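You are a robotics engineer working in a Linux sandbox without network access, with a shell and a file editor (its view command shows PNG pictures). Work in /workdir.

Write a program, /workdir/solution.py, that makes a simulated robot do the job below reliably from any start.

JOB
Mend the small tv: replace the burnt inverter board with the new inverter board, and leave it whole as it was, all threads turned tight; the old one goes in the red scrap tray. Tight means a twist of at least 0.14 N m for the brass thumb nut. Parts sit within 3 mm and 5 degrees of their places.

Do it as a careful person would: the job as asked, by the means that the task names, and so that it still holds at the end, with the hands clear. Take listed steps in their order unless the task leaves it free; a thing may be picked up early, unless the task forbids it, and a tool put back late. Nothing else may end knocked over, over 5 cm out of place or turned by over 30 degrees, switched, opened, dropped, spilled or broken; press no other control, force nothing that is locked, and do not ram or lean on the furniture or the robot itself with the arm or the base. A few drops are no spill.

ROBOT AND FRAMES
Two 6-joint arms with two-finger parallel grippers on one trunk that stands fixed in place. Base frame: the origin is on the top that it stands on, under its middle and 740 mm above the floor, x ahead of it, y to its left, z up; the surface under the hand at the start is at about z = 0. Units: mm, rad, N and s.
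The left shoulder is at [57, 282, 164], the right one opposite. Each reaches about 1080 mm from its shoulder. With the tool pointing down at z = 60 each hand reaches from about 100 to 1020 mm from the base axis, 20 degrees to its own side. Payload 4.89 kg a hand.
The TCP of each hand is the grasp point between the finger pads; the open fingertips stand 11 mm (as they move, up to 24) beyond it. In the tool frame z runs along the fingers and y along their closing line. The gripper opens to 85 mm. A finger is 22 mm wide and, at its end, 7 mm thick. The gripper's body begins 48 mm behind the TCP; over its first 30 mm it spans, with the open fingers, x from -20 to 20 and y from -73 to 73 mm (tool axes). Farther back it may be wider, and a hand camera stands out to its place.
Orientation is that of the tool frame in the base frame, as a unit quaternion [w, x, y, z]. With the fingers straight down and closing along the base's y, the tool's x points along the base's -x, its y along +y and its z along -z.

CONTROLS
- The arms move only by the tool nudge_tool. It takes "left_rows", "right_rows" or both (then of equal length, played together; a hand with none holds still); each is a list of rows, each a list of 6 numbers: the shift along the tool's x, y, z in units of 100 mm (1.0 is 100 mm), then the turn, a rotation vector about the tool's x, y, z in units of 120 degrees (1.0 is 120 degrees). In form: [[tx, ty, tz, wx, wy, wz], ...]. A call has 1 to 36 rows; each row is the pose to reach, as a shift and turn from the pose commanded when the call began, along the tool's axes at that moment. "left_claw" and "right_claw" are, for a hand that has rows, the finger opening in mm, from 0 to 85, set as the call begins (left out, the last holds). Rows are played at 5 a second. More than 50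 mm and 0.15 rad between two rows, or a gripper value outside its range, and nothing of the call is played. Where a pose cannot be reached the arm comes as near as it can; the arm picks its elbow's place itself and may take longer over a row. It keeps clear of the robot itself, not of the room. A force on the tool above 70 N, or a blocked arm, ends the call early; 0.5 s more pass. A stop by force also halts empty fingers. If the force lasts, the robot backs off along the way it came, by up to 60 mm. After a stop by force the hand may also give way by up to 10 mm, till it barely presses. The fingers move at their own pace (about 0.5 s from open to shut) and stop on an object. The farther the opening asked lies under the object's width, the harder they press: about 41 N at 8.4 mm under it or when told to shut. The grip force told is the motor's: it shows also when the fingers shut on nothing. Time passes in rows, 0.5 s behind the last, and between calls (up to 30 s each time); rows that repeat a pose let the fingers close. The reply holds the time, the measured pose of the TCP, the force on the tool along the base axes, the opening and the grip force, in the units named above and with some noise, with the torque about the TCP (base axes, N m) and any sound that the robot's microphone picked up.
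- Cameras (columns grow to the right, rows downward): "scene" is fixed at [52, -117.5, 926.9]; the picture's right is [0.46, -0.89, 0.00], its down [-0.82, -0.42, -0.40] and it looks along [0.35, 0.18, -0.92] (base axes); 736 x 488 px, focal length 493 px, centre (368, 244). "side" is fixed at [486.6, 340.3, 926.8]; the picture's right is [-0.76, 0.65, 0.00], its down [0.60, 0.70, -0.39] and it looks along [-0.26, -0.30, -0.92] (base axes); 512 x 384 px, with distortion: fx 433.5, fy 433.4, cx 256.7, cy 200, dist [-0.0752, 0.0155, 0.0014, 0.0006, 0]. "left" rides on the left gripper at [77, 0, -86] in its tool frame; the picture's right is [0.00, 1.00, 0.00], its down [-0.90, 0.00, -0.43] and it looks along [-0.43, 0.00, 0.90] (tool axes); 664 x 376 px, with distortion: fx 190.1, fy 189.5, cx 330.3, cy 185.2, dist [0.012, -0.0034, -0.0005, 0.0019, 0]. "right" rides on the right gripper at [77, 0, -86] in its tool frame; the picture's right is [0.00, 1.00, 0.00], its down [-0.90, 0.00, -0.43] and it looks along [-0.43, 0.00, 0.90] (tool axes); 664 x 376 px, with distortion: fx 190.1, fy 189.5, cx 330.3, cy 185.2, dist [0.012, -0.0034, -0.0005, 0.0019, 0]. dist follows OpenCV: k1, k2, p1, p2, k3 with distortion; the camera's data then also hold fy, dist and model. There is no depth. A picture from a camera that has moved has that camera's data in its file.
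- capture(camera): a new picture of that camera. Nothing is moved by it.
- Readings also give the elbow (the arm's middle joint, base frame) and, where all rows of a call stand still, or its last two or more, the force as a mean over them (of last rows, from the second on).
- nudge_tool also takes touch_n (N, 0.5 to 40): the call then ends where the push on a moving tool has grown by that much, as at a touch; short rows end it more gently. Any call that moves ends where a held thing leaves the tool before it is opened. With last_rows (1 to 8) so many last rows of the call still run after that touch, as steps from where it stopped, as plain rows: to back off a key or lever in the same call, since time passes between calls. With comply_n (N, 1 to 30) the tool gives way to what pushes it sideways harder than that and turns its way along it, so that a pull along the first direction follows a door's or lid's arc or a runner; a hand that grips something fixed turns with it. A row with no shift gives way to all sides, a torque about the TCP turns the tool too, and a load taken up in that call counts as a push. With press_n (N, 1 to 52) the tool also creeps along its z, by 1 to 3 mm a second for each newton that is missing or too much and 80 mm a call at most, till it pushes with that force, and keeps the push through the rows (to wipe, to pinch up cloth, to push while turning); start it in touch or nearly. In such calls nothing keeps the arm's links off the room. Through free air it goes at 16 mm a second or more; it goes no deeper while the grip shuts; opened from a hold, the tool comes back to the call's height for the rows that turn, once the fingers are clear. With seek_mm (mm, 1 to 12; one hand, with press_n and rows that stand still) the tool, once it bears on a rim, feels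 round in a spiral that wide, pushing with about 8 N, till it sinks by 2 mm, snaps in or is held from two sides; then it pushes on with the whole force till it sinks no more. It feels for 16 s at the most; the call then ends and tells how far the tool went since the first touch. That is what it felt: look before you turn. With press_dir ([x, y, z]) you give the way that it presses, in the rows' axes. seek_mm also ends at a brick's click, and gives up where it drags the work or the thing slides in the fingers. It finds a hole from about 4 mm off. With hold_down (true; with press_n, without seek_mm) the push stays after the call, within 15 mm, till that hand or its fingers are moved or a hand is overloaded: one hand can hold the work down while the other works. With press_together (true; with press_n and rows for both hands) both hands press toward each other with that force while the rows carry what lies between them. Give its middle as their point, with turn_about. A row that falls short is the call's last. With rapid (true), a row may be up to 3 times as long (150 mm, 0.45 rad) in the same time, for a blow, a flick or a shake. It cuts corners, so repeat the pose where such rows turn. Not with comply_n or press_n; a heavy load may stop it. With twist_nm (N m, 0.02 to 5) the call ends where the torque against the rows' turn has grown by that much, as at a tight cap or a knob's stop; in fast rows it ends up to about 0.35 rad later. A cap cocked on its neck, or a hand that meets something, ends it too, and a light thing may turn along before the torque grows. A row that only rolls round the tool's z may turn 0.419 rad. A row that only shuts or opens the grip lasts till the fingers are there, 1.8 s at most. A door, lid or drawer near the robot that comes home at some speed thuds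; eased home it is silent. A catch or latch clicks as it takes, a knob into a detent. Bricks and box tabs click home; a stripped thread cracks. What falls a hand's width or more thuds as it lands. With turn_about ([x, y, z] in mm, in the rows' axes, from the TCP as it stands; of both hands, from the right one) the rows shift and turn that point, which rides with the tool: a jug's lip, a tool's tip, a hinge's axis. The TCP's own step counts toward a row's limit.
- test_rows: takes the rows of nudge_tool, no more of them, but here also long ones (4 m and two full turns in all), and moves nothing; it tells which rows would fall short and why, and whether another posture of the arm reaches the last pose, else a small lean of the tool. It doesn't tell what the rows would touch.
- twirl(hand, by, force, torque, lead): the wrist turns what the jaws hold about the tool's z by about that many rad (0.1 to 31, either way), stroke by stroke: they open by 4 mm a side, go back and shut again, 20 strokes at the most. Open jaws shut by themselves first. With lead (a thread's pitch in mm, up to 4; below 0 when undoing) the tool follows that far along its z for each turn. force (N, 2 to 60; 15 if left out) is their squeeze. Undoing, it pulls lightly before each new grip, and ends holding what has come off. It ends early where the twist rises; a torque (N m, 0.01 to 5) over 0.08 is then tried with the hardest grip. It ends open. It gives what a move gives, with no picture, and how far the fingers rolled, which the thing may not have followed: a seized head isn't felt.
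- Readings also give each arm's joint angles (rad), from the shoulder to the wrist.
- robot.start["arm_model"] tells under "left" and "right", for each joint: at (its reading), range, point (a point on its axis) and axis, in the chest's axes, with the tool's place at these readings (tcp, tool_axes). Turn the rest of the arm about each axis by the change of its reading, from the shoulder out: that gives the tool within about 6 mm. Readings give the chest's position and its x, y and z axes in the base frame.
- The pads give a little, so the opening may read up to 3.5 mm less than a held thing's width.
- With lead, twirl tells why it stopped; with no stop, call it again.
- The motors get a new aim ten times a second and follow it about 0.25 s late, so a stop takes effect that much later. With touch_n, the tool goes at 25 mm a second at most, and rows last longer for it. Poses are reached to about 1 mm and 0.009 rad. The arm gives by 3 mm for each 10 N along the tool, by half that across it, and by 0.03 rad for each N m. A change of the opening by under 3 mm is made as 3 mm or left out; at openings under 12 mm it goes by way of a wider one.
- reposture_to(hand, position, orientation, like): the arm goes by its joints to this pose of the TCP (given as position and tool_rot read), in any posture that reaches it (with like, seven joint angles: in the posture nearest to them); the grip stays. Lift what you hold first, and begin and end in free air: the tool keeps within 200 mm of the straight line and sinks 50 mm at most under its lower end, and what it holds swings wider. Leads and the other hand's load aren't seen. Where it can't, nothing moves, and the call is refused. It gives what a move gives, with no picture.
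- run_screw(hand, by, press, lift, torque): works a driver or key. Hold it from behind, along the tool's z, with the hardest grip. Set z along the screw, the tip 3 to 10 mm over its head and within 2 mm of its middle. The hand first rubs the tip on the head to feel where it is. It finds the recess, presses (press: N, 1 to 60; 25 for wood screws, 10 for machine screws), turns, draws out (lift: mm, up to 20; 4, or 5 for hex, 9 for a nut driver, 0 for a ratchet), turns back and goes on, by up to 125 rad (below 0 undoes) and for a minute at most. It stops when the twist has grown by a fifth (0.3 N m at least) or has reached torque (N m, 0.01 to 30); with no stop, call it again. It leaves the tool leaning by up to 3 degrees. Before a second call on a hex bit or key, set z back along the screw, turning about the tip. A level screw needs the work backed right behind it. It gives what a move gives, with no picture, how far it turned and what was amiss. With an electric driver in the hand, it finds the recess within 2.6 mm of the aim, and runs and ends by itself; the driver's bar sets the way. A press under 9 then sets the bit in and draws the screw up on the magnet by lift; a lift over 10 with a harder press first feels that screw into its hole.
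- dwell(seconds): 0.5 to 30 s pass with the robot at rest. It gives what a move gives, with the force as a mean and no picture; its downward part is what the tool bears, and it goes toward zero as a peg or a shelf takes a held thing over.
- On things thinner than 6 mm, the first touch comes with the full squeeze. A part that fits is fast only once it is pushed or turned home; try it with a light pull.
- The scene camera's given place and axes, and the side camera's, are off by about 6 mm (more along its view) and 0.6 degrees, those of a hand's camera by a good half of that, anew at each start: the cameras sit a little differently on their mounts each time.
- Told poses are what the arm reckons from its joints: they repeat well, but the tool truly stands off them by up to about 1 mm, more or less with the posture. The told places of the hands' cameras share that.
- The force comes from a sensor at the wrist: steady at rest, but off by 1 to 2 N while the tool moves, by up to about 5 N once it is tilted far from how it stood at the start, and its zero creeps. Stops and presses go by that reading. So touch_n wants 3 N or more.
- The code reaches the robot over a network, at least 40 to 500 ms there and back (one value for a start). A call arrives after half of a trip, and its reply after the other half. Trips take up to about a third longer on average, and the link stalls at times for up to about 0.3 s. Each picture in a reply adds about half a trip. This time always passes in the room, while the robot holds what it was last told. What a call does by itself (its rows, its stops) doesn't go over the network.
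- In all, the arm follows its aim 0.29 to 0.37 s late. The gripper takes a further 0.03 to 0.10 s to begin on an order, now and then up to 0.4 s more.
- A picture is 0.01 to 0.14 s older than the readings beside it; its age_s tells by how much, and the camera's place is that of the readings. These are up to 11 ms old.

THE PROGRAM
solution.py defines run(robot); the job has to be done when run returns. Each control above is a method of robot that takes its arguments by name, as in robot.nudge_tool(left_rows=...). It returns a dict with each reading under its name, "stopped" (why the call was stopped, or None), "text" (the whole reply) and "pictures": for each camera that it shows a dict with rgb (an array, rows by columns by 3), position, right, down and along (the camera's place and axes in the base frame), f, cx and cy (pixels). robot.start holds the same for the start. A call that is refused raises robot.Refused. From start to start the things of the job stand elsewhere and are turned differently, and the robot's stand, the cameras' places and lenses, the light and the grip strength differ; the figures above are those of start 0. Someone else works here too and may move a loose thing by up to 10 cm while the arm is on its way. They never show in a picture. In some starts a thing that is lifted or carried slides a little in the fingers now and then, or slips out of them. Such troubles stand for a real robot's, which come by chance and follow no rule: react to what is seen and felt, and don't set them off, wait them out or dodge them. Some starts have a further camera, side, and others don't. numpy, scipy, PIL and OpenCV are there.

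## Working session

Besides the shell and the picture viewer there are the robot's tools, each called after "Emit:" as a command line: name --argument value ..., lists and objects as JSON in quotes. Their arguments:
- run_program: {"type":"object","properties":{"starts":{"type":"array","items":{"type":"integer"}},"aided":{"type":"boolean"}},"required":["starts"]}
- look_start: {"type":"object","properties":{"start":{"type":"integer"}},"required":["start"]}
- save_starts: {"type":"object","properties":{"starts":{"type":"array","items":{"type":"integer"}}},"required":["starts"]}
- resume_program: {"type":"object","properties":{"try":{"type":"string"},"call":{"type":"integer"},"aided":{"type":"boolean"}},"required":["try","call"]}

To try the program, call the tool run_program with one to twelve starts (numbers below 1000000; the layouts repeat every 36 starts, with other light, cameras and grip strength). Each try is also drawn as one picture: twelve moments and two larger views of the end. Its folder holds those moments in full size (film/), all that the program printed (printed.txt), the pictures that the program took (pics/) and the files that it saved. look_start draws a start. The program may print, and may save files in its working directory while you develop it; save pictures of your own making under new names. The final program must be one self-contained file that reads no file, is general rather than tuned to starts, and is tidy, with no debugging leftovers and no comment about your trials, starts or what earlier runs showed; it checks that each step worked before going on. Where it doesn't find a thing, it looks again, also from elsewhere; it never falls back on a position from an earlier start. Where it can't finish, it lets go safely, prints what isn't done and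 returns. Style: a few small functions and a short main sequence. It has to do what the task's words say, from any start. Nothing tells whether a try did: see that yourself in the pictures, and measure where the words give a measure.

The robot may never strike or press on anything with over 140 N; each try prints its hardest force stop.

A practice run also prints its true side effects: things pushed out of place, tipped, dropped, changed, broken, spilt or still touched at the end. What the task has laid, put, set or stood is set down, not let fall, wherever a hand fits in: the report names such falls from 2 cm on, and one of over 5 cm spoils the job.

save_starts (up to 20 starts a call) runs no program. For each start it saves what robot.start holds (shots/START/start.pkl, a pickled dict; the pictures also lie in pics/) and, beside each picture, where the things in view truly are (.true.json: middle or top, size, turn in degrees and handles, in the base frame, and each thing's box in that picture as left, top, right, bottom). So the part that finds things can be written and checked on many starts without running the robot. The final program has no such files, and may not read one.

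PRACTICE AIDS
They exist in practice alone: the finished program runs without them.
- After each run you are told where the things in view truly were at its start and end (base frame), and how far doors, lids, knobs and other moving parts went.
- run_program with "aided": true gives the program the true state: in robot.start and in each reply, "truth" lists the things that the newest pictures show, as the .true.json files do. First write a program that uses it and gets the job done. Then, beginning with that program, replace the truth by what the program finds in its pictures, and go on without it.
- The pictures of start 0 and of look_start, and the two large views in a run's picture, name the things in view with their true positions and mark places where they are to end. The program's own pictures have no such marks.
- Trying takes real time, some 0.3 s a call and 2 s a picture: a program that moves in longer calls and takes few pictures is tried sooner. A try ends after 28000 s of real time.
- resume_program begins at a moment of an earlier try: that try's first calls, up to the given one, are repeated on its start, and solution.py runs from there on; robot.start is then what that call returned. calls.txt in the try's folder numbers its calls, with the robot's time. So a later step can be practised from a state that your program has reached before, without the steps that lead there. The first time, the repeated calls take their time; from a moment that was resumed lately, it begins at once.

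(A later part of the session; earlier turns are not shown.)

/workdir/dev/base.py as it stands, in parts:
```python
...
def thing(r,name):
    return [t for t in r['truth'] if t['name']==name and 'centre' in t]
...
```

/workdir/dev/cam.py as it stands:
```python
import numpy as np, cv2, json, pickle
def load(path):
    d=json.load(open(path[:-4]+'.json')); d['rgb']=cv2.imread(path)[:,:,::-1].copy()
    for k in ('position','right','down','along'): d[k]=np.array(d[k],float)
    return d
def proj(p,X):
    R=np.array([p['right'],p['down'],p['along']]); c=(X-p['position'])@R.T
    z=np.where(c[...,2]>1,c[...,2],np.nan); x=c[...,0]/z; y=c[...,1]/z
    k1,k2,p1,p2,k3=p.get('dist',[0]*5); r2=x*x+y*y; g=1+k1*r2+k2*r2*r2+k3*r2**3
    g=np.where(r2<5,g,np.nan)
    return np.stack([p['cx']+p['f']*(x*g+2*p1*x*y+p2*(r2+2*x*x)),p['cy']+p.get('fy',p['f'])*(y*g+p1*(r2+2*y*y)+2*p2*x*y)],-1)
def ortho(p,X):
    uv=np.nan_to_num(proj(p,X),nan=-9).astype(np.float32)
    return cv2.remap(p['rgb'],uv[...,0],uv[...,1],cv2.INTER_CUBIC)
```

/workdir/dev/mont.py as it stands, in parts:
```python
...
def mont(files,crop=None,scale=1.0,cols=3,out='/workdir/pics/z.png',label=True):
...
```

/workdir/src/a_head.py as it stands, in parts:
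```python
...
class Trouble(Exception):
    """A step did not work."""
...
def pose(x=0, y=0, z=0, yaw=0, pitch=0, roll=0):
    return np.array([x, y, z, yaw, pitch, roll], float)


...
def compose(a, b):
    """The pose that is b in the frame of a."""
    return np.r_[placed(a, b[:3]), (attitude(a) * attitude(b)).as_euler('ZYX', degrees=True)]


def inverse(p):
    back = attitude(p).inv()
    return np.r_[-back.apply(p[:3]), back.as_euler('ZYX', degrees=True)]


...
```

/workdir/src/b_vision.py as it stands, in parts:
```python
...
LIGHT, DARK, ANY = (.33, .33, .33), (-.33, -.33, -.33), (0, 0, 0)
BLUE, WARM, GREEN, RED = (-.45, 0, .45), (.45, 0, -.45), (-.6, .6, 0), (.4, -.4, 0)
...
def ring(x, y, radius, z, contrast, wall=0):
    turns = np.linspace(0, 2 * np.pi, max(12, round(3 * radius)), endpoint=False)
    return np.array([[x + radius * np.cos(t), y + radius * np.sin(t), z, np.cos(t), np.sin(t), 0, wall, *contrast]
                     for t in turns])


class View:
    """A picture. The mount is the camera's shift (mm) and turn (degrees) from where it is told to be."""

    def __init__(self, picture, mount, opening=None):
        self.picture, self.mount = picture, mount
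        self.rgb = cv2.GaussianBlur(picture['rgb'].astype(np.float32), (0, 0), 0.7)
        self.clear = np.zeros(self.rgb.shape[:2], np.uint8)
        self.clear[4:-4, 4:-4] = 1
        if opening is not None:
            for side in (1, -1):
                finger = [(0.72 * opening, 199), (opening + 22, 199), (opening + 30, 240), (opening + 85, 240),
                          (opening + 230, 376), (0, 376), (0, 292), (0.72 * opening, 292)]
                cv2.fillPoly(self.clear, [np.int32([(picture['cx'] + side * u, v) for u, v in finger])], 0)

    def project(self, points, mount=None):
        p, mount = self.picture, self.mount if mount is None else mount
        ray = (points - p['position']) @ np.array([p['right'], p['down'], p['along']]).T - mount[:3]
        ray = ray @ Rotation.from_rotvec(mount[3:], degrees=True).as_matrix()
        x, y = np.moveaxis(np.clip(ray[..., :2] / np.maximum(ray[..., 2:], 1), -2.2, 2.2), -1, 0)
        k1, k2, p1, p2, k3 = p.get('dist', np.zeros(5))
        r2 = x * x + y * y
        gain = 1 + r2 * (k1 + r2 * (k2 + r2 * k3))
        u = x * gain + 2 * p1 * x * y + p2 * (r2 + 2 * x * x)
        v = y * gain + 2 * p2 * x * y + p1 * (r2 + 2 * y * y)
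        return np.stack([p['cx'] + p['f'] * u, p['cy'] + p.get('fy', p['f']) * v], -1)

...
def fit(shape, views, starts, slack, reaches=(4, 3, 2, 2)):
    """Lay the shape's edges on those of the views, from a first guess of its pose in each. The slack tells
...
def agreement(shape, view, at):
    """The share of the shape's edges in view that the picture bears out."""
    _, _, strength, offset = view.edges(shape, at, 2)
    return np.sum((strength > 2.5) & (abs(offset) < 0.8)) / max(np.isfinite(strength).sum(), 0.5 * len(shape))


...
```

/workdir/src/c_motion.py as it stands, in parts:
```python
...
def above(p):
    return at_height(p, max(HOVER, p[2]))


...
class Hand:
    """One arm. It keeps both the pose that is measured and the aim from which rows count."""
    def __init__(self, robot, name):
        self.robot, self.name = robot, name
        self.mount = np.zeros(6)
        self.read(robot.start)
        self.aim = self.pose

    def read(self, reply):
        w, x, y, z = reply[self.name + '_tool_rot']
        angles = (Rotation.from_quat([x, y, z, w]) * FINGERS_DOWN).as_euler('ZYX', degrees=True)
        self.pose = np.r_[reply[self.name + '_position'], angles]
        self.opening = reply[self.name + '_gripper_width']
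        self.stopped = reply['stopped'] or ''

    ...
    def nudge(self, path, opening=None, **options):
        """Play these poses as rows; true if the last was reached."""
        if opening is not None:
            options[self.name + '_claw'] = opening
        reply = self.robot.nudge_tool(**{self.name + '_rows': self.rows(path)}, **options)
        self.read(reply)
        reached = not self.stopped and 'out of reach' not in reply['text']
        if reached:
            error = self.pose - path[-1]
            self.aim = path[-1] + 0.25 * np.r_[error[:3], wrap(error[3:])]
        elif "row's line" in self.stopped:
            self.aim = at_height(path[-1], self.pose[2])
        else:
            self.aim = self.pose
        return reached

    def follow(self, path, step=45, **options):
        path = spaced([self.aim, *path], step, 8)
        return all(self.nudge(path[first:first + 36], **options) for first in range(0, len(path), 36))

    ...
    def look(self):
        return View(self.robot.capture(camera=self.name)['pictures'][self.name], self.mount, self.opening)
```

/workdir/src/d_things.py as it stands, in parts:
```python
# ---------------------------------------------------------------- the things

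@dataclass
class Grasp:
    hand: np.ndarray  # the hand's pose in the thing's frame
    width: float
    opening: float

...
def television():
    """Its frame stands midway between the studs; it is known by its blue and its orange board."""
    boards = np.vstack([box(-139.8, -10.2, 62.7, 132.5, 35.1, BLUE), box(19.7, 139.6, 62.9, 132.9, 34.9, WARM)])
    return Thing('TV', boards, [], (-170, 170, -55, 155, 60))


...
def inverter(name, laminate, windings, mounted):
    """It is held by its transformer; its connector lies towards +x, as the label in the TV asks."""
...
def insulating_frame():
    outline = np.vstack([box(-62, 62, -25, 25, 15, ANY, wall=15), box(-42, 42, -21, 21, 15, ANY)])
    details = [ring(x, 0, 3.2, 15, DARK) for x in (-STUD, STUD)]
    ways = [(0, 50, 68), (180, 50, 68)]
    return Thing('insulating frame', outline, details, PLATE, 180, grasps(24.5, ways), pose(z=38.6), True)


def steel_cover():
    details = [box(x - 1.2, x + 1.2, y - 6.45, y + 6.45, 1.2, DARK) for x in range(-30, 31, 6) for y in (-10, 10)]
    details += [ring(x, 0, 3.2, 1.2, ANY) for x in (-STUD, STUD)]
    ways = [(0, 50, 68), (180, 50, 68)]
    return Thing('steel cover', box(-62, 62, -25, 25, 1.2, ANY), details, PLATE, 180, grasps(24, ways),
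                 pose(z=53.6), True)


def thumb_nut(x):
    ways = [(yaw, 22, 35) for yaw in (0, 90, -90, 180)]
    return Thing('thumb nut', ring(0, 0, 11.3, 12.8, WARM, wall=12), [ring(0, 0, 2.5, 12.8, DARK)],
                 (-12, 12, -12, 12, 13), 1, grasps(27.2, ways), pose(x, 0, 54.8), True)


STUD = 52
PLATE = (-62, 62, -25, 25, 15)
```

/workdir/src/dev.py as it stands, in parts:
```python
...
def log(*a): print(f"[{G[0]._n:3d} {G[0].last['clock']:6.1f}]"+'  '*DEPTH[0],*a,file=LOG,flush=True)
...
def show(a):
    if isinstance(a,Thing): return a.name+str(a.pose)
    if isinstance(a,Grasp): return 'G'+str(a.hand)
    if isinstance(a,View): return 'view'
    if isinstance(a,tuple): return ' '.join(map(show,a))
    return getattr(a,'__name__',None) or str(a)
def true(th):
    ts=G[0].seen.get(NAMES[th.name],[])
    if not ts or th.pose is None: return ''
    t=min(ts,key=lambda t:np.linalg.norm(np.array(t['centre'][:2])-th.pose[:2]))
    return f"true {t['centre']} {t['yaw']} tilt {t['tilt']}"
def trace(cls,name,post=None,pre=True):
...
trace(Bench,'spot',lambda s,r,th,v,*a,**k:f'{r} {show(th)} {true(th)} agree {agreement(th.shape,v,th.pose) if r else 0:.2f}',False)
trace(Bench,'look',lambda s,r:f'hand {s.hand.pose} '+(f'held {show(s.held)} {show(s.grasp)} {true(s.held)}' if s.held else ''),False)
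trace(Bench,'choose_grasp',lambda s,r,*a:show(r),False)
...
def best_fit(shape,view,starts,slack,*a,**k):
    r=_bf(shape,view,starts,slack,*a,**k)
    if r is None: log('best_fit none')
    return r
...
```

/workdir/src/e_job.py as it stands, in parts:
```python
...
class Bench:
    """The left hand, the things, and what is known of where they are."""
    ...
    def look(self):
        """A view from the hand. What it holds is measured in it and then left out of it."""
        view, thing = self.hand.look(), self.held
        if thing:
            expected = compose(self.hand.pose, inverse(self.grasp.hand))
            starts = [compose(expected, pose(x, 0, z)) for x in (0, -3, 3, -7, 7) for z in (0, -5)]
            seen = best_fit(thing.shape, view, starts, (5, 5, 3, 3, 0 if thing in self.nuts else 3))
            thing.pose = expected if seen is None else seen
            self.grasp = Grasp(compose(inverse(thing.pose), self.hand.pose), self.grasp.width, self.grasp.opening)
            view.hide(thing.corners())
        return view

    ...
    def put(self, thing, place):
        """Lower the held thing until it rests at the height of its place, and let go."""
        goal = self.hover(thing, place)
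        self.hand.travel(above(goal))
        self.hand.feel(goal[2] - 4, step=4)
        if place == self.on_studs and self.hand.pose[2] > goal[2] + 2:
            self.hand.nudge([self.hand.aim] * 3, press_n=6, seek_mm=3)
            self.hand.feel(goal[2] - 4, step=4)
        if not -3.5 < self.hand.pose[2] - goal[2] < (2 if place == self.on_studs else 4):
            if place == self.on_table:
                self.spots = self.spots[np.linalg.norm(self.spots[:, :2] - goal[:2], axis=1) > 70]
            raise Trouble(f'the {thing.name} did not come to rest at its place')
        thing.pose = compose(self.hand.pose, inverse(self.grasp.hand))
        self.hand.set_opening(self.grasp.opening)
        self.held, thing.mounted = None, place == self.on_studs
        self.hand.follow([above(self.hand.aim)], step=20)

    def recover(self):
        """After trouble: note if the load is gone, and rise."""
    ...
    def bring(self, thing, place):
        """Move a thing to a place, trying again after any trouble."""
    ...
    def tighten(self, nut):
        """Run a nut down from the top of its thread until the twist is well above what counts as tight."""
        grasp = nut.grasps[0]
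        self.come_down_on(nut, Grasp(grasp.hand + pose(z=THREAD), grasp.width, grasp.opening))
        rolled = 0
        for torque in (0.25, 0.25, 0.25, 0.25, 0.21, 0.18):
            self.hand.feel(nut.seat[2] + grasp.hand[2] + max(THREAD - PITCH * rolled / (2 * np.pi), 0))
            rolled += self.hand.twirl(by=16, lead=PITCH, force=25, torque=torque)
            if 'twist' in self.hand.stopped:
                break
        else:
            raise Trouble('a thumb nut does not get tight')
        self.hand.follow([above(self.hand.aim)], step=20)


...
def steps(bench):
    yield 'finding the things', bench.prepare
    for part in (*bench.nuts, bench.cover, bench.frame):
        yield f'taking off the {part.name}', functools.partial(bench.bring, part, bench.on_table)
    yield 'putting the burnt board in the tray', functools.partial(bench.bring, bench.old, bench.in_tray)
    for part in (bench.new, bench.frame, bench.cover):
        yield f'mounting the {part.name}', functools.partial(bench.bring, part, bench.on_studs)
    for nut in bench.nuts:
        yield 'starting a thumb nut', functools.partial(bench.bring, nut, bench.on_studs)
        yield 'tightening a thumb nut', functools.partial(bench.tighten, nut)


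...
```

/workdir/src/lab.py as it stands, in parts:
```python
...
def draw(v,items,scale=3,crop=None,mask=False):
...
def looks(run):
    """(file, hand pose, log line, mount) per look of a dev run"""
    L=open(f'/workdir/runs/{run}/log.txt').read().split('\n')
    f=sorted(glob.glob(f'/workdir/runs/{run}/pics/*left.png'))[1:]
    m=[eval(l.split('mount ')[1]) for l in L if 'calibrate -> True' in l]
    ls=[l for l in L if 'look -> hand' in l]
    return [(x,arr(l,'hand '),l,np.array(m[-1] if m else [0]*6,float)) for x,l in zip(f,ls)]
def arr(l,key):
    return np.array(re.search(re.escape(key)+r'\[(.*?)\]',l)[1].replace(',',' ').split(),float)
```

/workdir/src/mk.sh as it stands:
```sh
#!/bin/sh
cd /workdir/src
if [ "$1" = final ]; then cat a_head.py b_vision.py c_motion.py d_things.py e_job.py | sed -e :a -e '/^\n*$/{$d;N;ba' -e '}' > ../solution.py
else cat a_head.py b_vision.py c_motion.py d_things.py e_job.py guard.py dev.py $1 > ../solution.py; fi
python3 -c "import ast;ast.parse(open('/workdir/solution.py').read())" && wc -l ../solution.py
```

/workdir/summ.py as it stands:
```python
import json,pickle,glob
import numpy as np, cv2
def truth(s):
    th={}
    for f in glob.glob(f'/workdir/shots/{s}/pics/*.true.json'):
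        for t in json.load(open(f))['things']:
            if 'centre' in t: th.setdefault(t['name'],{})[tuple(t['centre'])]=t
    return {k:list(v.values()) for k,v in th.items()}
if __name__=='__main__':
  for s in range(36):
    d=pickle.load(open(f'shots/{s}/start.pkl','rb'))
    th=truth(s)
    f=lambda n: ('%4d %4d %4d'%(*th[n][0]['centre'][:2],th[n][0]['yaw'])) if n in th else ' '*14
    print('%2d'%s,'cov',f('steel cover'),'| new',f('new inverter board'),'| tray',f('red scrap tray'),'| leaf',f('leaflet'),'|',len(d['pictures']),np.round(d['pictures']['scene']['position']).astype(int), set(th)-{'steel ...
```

View /workdir/pics/z.png

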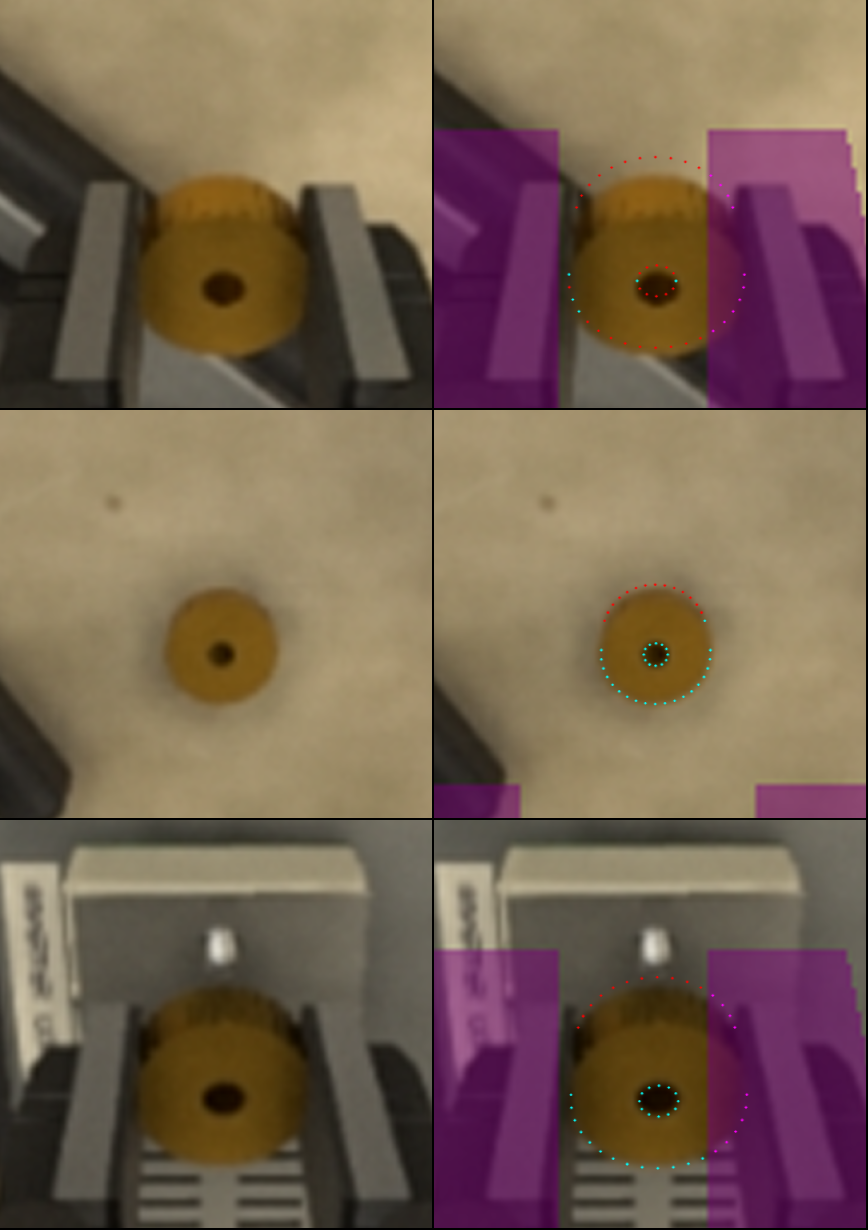

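```bash
cd /workdir/src; cat > t7.py <<'EOF'
exec(open('lab.py').read())
tv,cov,fr,old,nut=television(),steel_cover(),insulating_frame(),inverter('o',DARK,ANY,True),thumb_nut(0)
nshape=np.vstack([ring(0,0,11.1,12.8,WARM,wall=8)])
for run in ('018_start25','018_start0','018_start21'):
    K=looks(run); print(run,K[0][3])
    for i in range(4,11):
        f,h,l,m=K[i]; v=View(load(f),m.copy(),85 if i<10 else 35)
        t0=arr([x for x in open(f'/workdir/runs/{run}/log.txt') if 'True TV' in x][1],'TV')
        t=fit(tv.shape,[v],[t0],(20,20,0,8))
        c=fit(cov.shape,[v],[compose(t,cov.seat)],(5,5,0,3)); c2=fit(cov.shape,[v],[compose(t,cov.seat)],(5,5,3,3))
        n=[fit(nshape,[v],[compose(t,pose(x,0,54.8))],(5,5,0)) for x in (-52,52)]
        print(i,t[[0,1,3]],compose(inverse(t),c)[:4],round(agreement(cov.shape,v,c),2),compose(inverse(t),c2)[:3],[compose(inverse(t),q)[:2] for q in n])
K=looks('018_start25'); ims=[]
t=pose(194.5,-128.2,0,-90.4)
for i,th,o in ((17,cov,68),(19,fr,68),(21,old,40)):
    f,h,l,m=K[i]; v=View(load(f),m.copy(),o); t=fit(tv.shape,[v],[t],(20,20,0,8))
    c=fit(th.shape,[v],[compose(t,th.seat)],(5,5,0,3)); print(th.name,compose(inverse(t),c),agreement(th.shape,v,c))
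    ims.append(draw(v,[(th.shape,compose(t,th.seat))],4,(260,40,410,300)))
for i,th,o in ((18,cov,50),(20,fr,50),(22,old,26)):
    f,h,l,m=K[i]; v=View(load(f),m.copy(),o); p=arr(l,th.name if th is not old else 'burnt board')
    ims.append(draw(v,[(th.shape,p)],4,(260,40,410,300)))
mont(ims,cols=3,scale=.75)
EOF
python3 t7.py
```

```text
018_start25 [-3.02 -2.96  5.96 -0.35  0.17  0.1 ]
4 [ 195.2  -128.6   -90.41] [ 0.03  0.39 53.6   0.31] 0.78 [-0.43  0.45 52.24] [array([-52.26,  -0.21]), array([51.92, -0.06])]
5 [ 195.05 -128.8   -90.32] [-0.01  0.49 53.6  -0.19] 0.79 [-0.35  0.44 52.86] [array([-51.99,   0.  ]), array([51.59,  0.05])]
6 [ 194.64 -128.83  -90.26] [-0.33  0.18 53.6  -0.1 ] 0.78 [-0.24  0.52 52.78] [array([-52.47,   0.66]), array([51.48,  0.47])]
7 [ 194.99 -128.56  -90.34] [-0.07  0.19 53.6  -0.06] 0.75 [ 0.21 -0.01 52.94] [array([-51.77,  -0.36]), array([52.16, -0.05])]
8 [ 194.9  -128.76  -90.4 ] [-0.2   0.01 53.6   0.31] 0.74 [-0.33 -0.22 52.76] [array([-51.87,  -0.15]), array([51.86, -0.23])]
9 [ 195.12 -128.55  -90.36] [-0.12 -0.73 53.6   0.45] 0.8 [ 0.01 -0.7  53.35] [array([-51.69,   0.4 ]), array([52.18,  0.01])]
10 [ 195.18 -128.3   -90.3 ] [-0.16 -0.53 53.6   0.61] 0.84 [-0.2  -0.53 53.65] [array([-51.82,  -0.23]), array([50.54, -0.44])]
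018_start0 [-1.13 -1.01  3.84  0.17 -0.28 -0.11]
4 [270.79 -48.61 -98.77] [-0.17  0.35 53.6   0.44] 0.82 [-0.63 -0.04 52.07] [array([-51.99,  -0.01]), array([51.65, -0.05])]
5 [270.3  -48.67 -98.78] [-0.33 -0.06 53.6  -0.28] 0.85 [-0.92 -0.07 52.18] [array([-51.82,   0.28]), array([51.46,  0.04])]
6 [270.38 -48.5  -98.79] [-0.33  0.06 53.6   0.06] 0.75 [-0.34  0.39 52.89] [array([-52.45,   0.39]), array([51.64,  0.55])]
7 [270.38 -48.3  -98.87] [-0.01  0.04 53.6   0.41] 0.78 [ 0.53  0.15 52.38] [array([-51.52,   0.4 ]), array([52.02,  0.25])]
8 [270.54 -48.54 -98.92] [-0.06 -0.11 53.6   0.31] 0.71 [-0.04 -0.28 53.02] [array([-52.15,  -0.18]), array([51.59,  0.37])]
9 [270.51 -48.65 -98.83] [-0.14 -0.07 53.6   0.41] 0.84 [ 0.21 -0.04 52.91] [array([-51.63,   0.32]), array([52.2 ,  0.26])]
10 [270.33 -48.4  -98.79] [-0.42  0.01 53.6   0.21] 0.86 [ 0.   -0.01 53.08] [array([-51.96,   0.36]), array([50.8 ,  0.47])]
018_start21 [ 0.04  0.47 -0.62 -0.17 -0.21 -0.12]
4 [ 229.59 -152.28  -43.54] [-0.42  0.45 53.6  -0.06] 0.67 [-0.74  0.22 51.25] [array([-52.37,   0.52]), array([51.57,  0.46])]
5 [ 229.46 -151.78  -43.63] [-0.3   0.15 53.6   0.11] 0.71 [-0.55  0.33 52.33] [array([-52.18,  -0.13]), array([51.74,  0.52])]
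6 [ 229.37 -151.84  -43.67] [-0.14 -0.69 53.6   0.09] 0.81 [ 0.17 -0.65 52.84] [array([-51.7 ,   0.33]), array([51.93,  0.25])]
7 [ 229.31 -151.84  -43.64] [-0.08  0.03 53.6   0.  ] 0.77 [ 0.13 -0.25 52.64] [array([-52.12,  -0.55]), array([51.62, -0.16])]
8 [ 229.26 -151.92  -43.61] [-0.29 -0.37 53.6  -0.11] 0.74 [-0.7  -0.37 52.54] [array([-52.24,  -0.06]), array([51.51, -0.47])]
9 [ 229.07 -151.75  -43.69] [ 0.15 -0.14 53.6   0.28] 0.87 [ 0.32 -0.14 53.25] [array([-51.16,   0.  ]), array([52.01,  0.28])]
10 [ 229.26 -151.83  -43.61] [-0.22 -0.2  53.6   0.2 ] 0.85 [ 0.05 -0.13 53.26] [array([-51.99,  -0.4 ]), array([50.53,  0.06])]
steel cover [-0.44 -0.74 53.6   0.28  0.    0.  ] 0.8582089552238806
insulating frame [-0.31 -0.17 38.6  -0.15  0.    0.  ] 0.9398148148148148
o [-0.18 -0.26 37.    0.12  0.    0.  ] 0.751219512195122
```

View /workdir/pics/z.png

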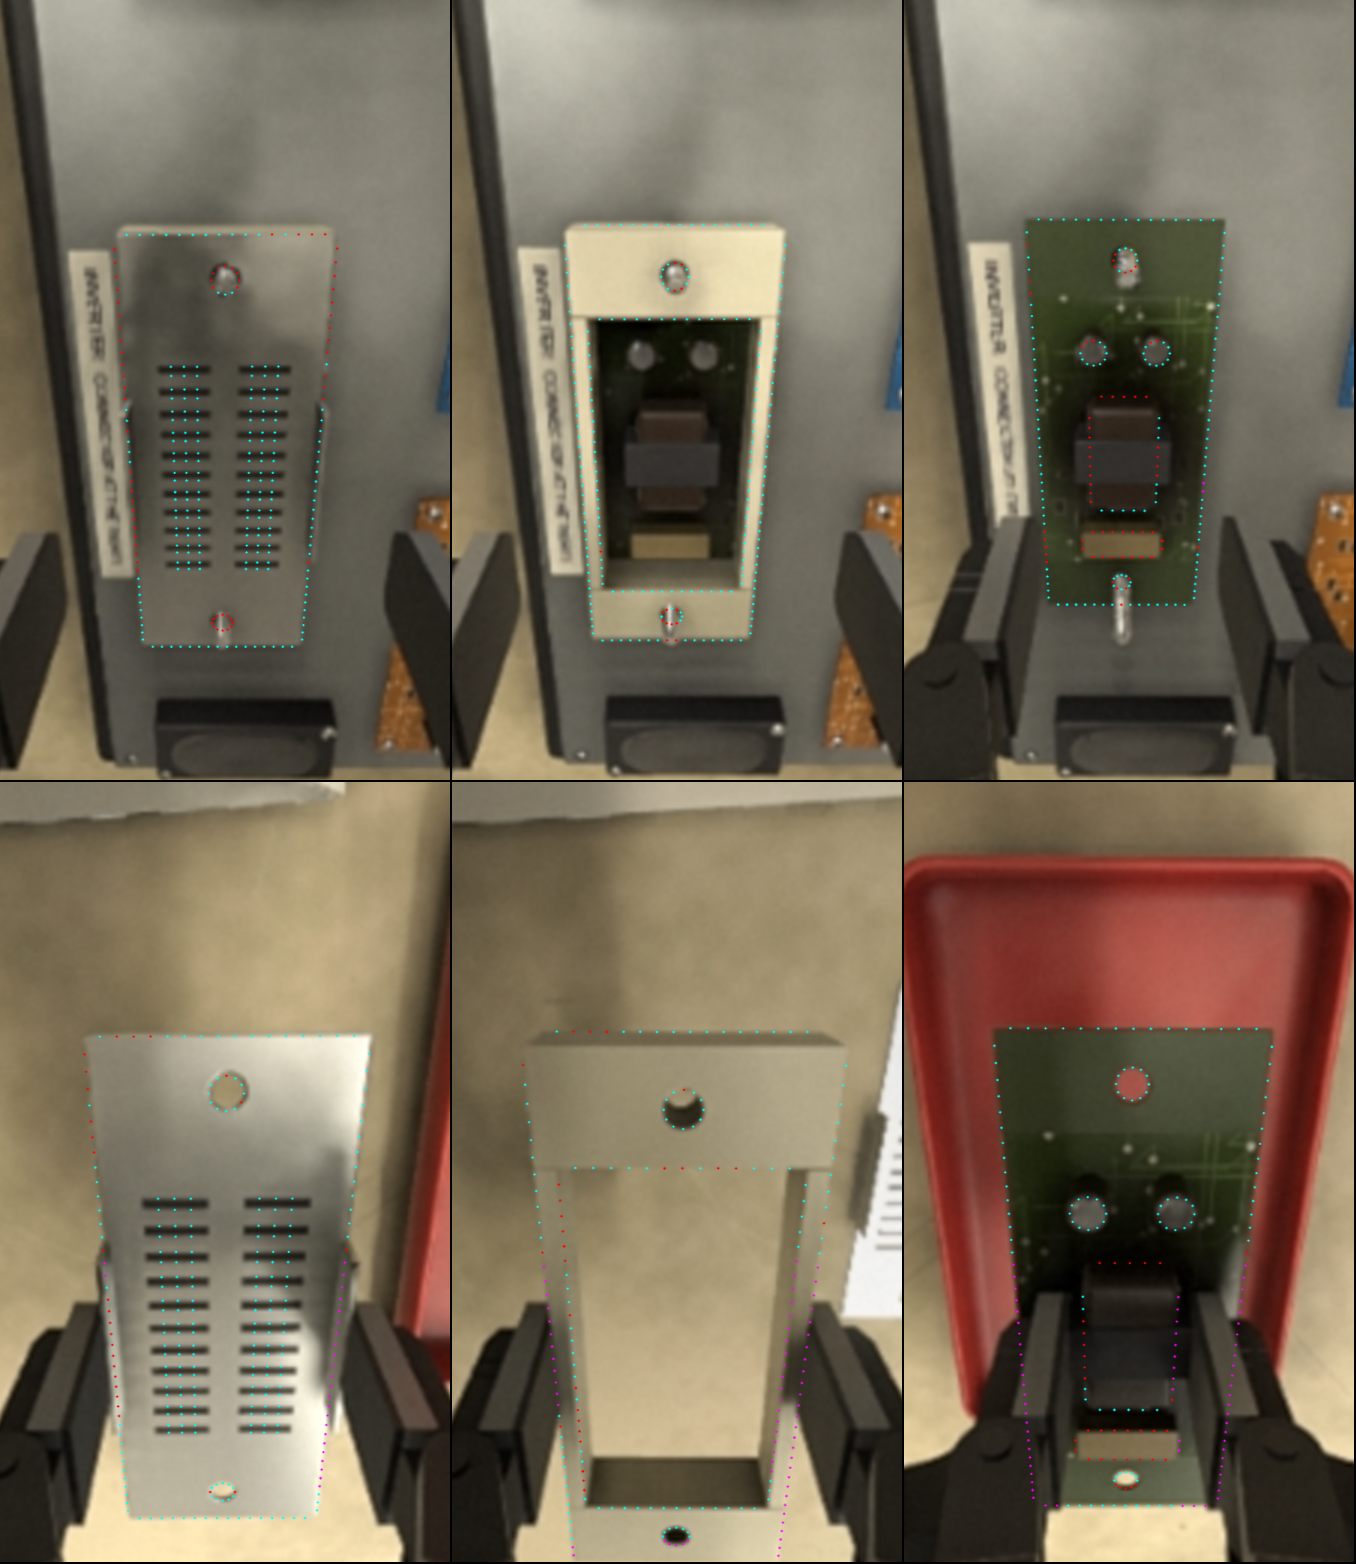

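```bash
cd /workdir/src; python3 - <<'EOF'
import re
s=open('b_vision.py').read()
old=s[s.index("        if opening is not None:\n            for side"):s.index("    def project")]
new='''
    def hide_fingers(self, tcp, opening):
        middle = self.project(tcp)
        finger = np.array([(0.72 * opening, -58), (opening + 22, -58), (opening + 30, -17), (opening + 85, -17),
                           (opening + 230, 130), (0, 130), (0, 35), (0.72 * opening, 35)])
        for side in (1, -1):
            cv2.fillPoly(self.clear, [np.int32(middle + finger * (side, 1))], 0)

'''
s=s.replace(old,new).replace("def __init__(self, picture, mount, opening=None):","def __init__(self, picture, mount):")
open('b_vision.py','w').write(s)
s=open('c_motion.py').read()
s=s.replace("""        return View(self.robot.capture(camera=self.name)['pictures'][self.name], self.mount, self.opening)
""","""        view = View(self.robot.capture(camera=self.name)['pictures'][self.name], self.mount)
        view.hide_fingers(self.pose[:3], self.opening)
        return view
""")
open('c_motion.py','w').write(s)
s=open('d_things.py').read()
s=s.replace("ring(0, 0, 11.3, 12.8, WARM, wall=12)","ring(0, 0, 11.1, 12.8, WARM, wall=8)")
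s=s.replace("\n\nSTUD = 52\nPLATE = (-62, 62, -25, 25, 15)\n","")
s=s.replace("the things\n\n@dataclass","the things\n\nSTUD = 52                       # from the middle of the stack to each stud\nPLATE = (-62, 62, -25, 25, 15)  # the extent of the boards, the frame and the cover\n\n\n@dataclass",1)
open('d_things.py','w').write(s)
EOF
cat >> lab.py <<'EOF'
def hview(k,o):
    v=View(load(k[0]),k[3].copy()); v.hide_fingers(k[1][:3],o); return v
EOF
cat > t6.py <<'EOF'
exec(open('lab.py').read())
nut=thumb_nut(0); ims=[]
for run in ('018_start25','018_start0','018_start21'):
  K=looks(run); n=0
  for k in K:
    if 'held thumb' not in k[2]: continue
    n+=1
    if n>4 and run!='018_start25': break
    v=hview(k,22); h=k[1]; p=compose(h,pose(0,0,-27.2))
    if n==1: print(v.project(h[:3]), View(load(k[0]),np.zeros(6)).project(h[:3]),v.picture['cx'],v.picture['cy'],v.picture['f'])
    a=fit(nut.shape,[v],[p],(5,5,0)); b=fit(nut.shape,[v],[p],(5,5,3)); c=fit(nut.shape,[v],[p],(5,5,.5))
    print(run,compose(inverse(a),h)[:3],compose(inverse(b),h)[:3],compose(inverse(c),h)[:3],round(agreement(nut.shape,v,a),2),round(agreement(nut.shape,v,b),2))
    c=v.project(p[None,:3])[0].astype(int); crop=(c[0]-45,c[1]-35,c[0]+45,c[1]+35)
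    if n in (1,4,6): ims+= [draw(v,[(nut.shape,a)],5,crop,True)]
mont(ims,cols=3,scale=1)
EOF
python3 t6.py
```

```text
[335.55 246.99] [330.49 239.78] 330.3 185.2 190.1
018_start25 [-1.47 -0.19 27.2 ] [ 1.22 -0.02 24.28] [-1.27 -0.17 27.  ] 0.71 1.0
018_start25 [-1.11  0.07 27.2 ] [ 1.09  0.18 24.63] [-0.99  0.11 27.08] 0.71 0.94
018_start25 [-0.82  0.16 27.2 ] [ 0.22  0.19 26.05] [-0.73  0.13 27.12] 0.76 0.97
018_start25 [-0.33 -0.   27.2 ] [ 1.24  0.14 25.37] [-0.18  0.   27.05] 0.88 1.0
018_start25 [-0.46  0.27 27.2 ] [ 0.92  0.35 25.64] [-0.36  0.27 27.1 ] 0.89 0.97
018_start25 [ 0.34  0.18 27.2 ] [ 1.93  0.27 25.4 ] [ 0.4   0.19 27.13] 0.79 0.94
[333.26 244.74] [330.41 240.31] 330.3 185.2 190.1
018_start0 [-1.97 -0.24 27.2 ] [-0.52 -0.24 25.53] [-1.89 -0.25 27.11] 0.66 0.86
018_start0 [-2.18 -0.46 27.19] [ 0.02 -0.47 24.53] [-2.07 -0.46 27.05] 0.69 0.94
018_start0 [-2.21 -0.34 27.2 ] [-0.72 -0.25 25.43] [-2.13 -0.32 27.09] 0.71 0.94
018_start0 [-2.62  0.09 27.2 ] [-1.37  0.15 25.73] [-2.56  0.1  27.14] 0.85 0.85
[330.07 239.15] [329.55 240.88] 330.3 185.2 190.1
018_start21 [-0.16 -0.44 27.2 ] [ 1.66 -0.53 25.11] [-0.07 -0.44 27.11] 0.75 0.86
018_start21 [ 0.04 -0.56 27.2 ] [ 1.63 -0.58 25.39] [ 0.11 -0.56 27.13] 0.72 0.83
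018_start21 [ 0.08 -0.95 27.2 ] [ 1.36 -0.88 25.73] [ 0.13 -0.9  27.15] 0.79 0.86
018_start21 [-0.22 -1.   27.2 ] [ 1.11 -0.98 25.63] [-0.15 -0.98 27.14] 0.77 0.82
```

View /workdir/pics/z.png

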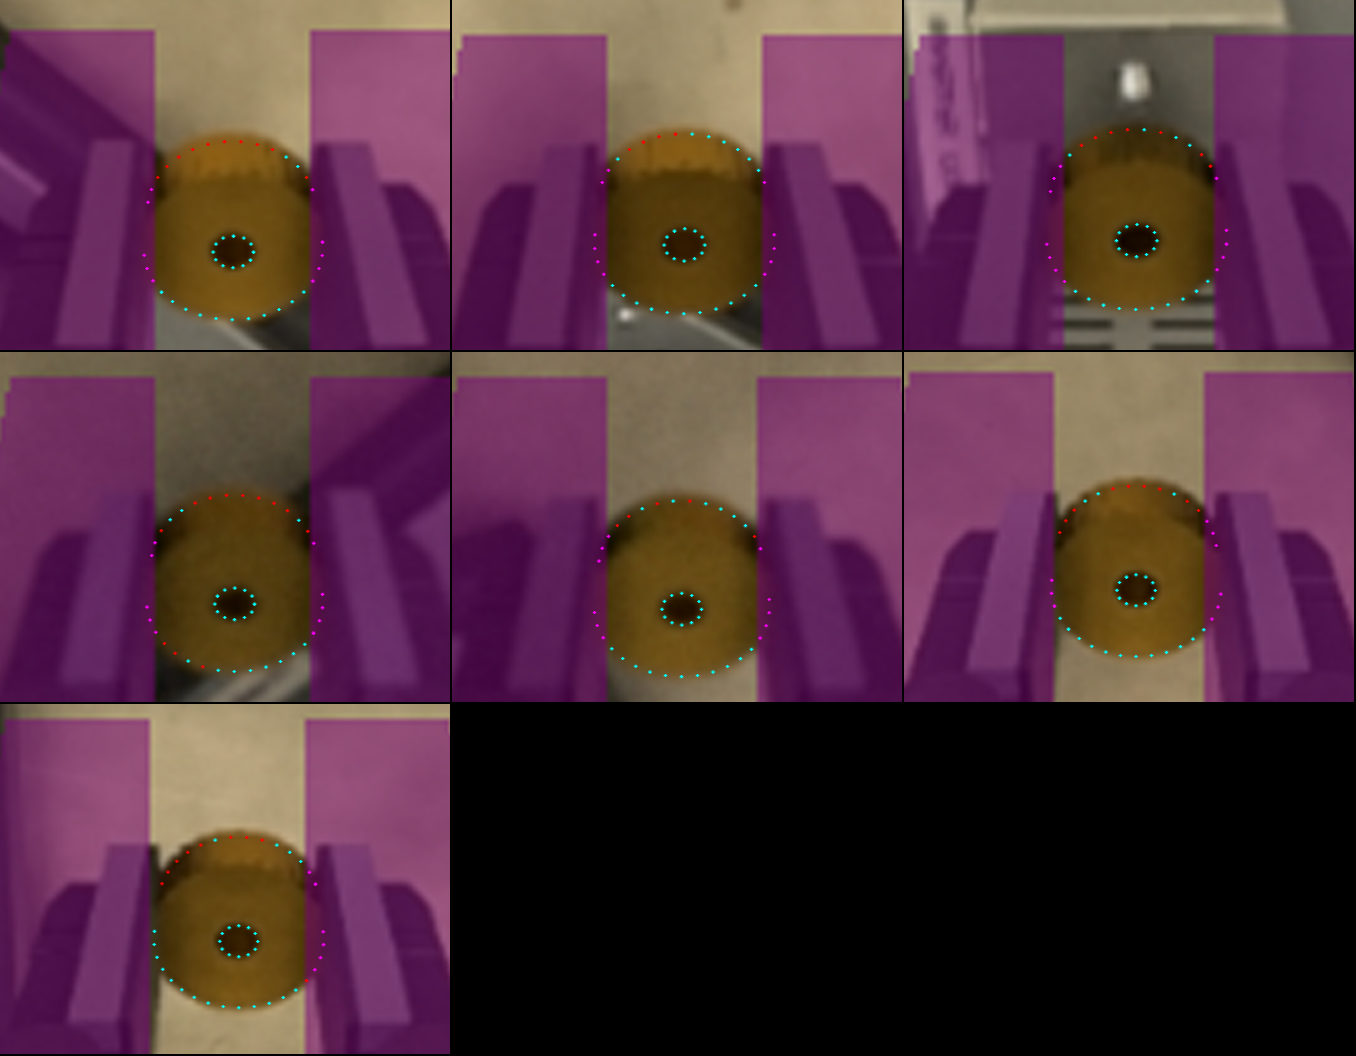

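```bash
cd /workdir/src; python3 - <<'EOF'
s=open('b_vision.py').read()
s=s.replace("""[(0.72 * opening, -58), (opening + 22, -58), (opening + 30, -17), (opening + 85, -17),
                           (opening + 230, 130), (0, 130), (0, 35), (0.72 * opening, 35)]""","""[(0.72 * opening, -41), (opening + 22, -41), (opening + 30, 0), (opening + 85, 0),
                           (opening + 245, 150), (0, 150), (0, 52), (0.72 * opening, 52)]""")
open('b_vision.py','w').write(s)
s=open('d_things.py').read()
s=s.replace("WARM, wall=8), [ring","WARM, wall=9), [ring")
open('d_things.py','w').write(s)
s=open('e_job.py').read()
s=s.replace("""            starts = [compose(expected, pose(x, 0, z)) for x in (0, -3, 3, -7, 7) for z in (0, -5)]
            seen = best_fit(thing.shape, view, starts, (5, 5, 3, 3, 0 if thing in self.nuts else 3))
""","""            starts = [compose(expected, pose(x)) for x in (0, -3, 3, -6, 6, -9, 9)]
            seen = best_fit(thing.shape, view, starts, (5, 5) if thing in self.nuts else (5, 5, 3, 3, 3))
""")
s=s.replace("""            if 'twist' in self.hand.stopped:
                break
        else:
            raise Trouble('a thumb nut does not get tight')
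        self.hand.follow([above(self.hand.aim)], step=20)
""","""            if 'nothing' in self.hand.stopped:
                nut.mounted = False
                raise Trouble('a thumb nut is not on its stud')
            if 'twist' in self.hand.stopped:
                break
        else:
            raise Trouble('a thumb nut does not get tight')
        self.hand.follow([above(self.hand.aim)], step=20)

    def fasten(self, nut):
        for _ in range(4):
            try:
                if not nut.mounted:
                    self.bring(nut, self.on_studs)
                return self.tighten(nut)
            except Trouble as trouble:
                last = trouble
                self.recover()
        raise last
""")
s=s.replace("""        yield 'starting a thumb nut', functools.partial(bench.bring, nut, bench.on_studs)
        yield 'tightening a thumb nut', functools.partial(bench.tighten, nut)
""","""        yield 'fastening a thumb nut', functools.partial(bench.fasten, nut)
""")
s=s.replace("""        self.hand.feel(goal[2] - 4, step=4)
        if place""","""        self.hand.feel(goal[2] - 8, step=4)
        if place""").replace("""            self.hand.feel(goal[2] - 4, step=4)
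        if not -3.5 <""","""            self.hand.feel(goal[2] - 8, step=4)
        if not -6 <""")
open('e_job.py','w').write(s)
s=open('dev.py').read()
s=s.replace("trace(Bench,'look',lambda s,r:f'hand {s.hand.pose} '+(f'held {show(s.held)} {show(s.grasp)} {true(s.held)}' if s.held else ''),False)",
"""trace(Hand,'look',lambda s,r:f'hand {s.pose} open {s.opening}',False)
_look=Bench.look
def look(s):
    r=_look(s)
    if s.held: log(f'held {show(s.held)} {show(s.grasp)} {true(s.held)}')
    return r
Bench.look=look""")
open('dev.py','w').write(s)
EOF
cat > dev2.py <<'EOF'
_feel=Hand.feel
def feel(s,z,force=5,step=5):
    if force==12: log('X gripped'); s.look()
    r=_feel(s,z,force,step)
    if force==12: log('X lifted'); s.look()
    return r
Hand.feel=feel
_so=Hand.set_opening
def so(s,o):
    if o>s.opening+5: log('X setdown'); s.look()
    return _so(s,o)
Hand.set_opening=so
EOF
./mk.sh dev2.py
```

```text
853 ../solution.py
```

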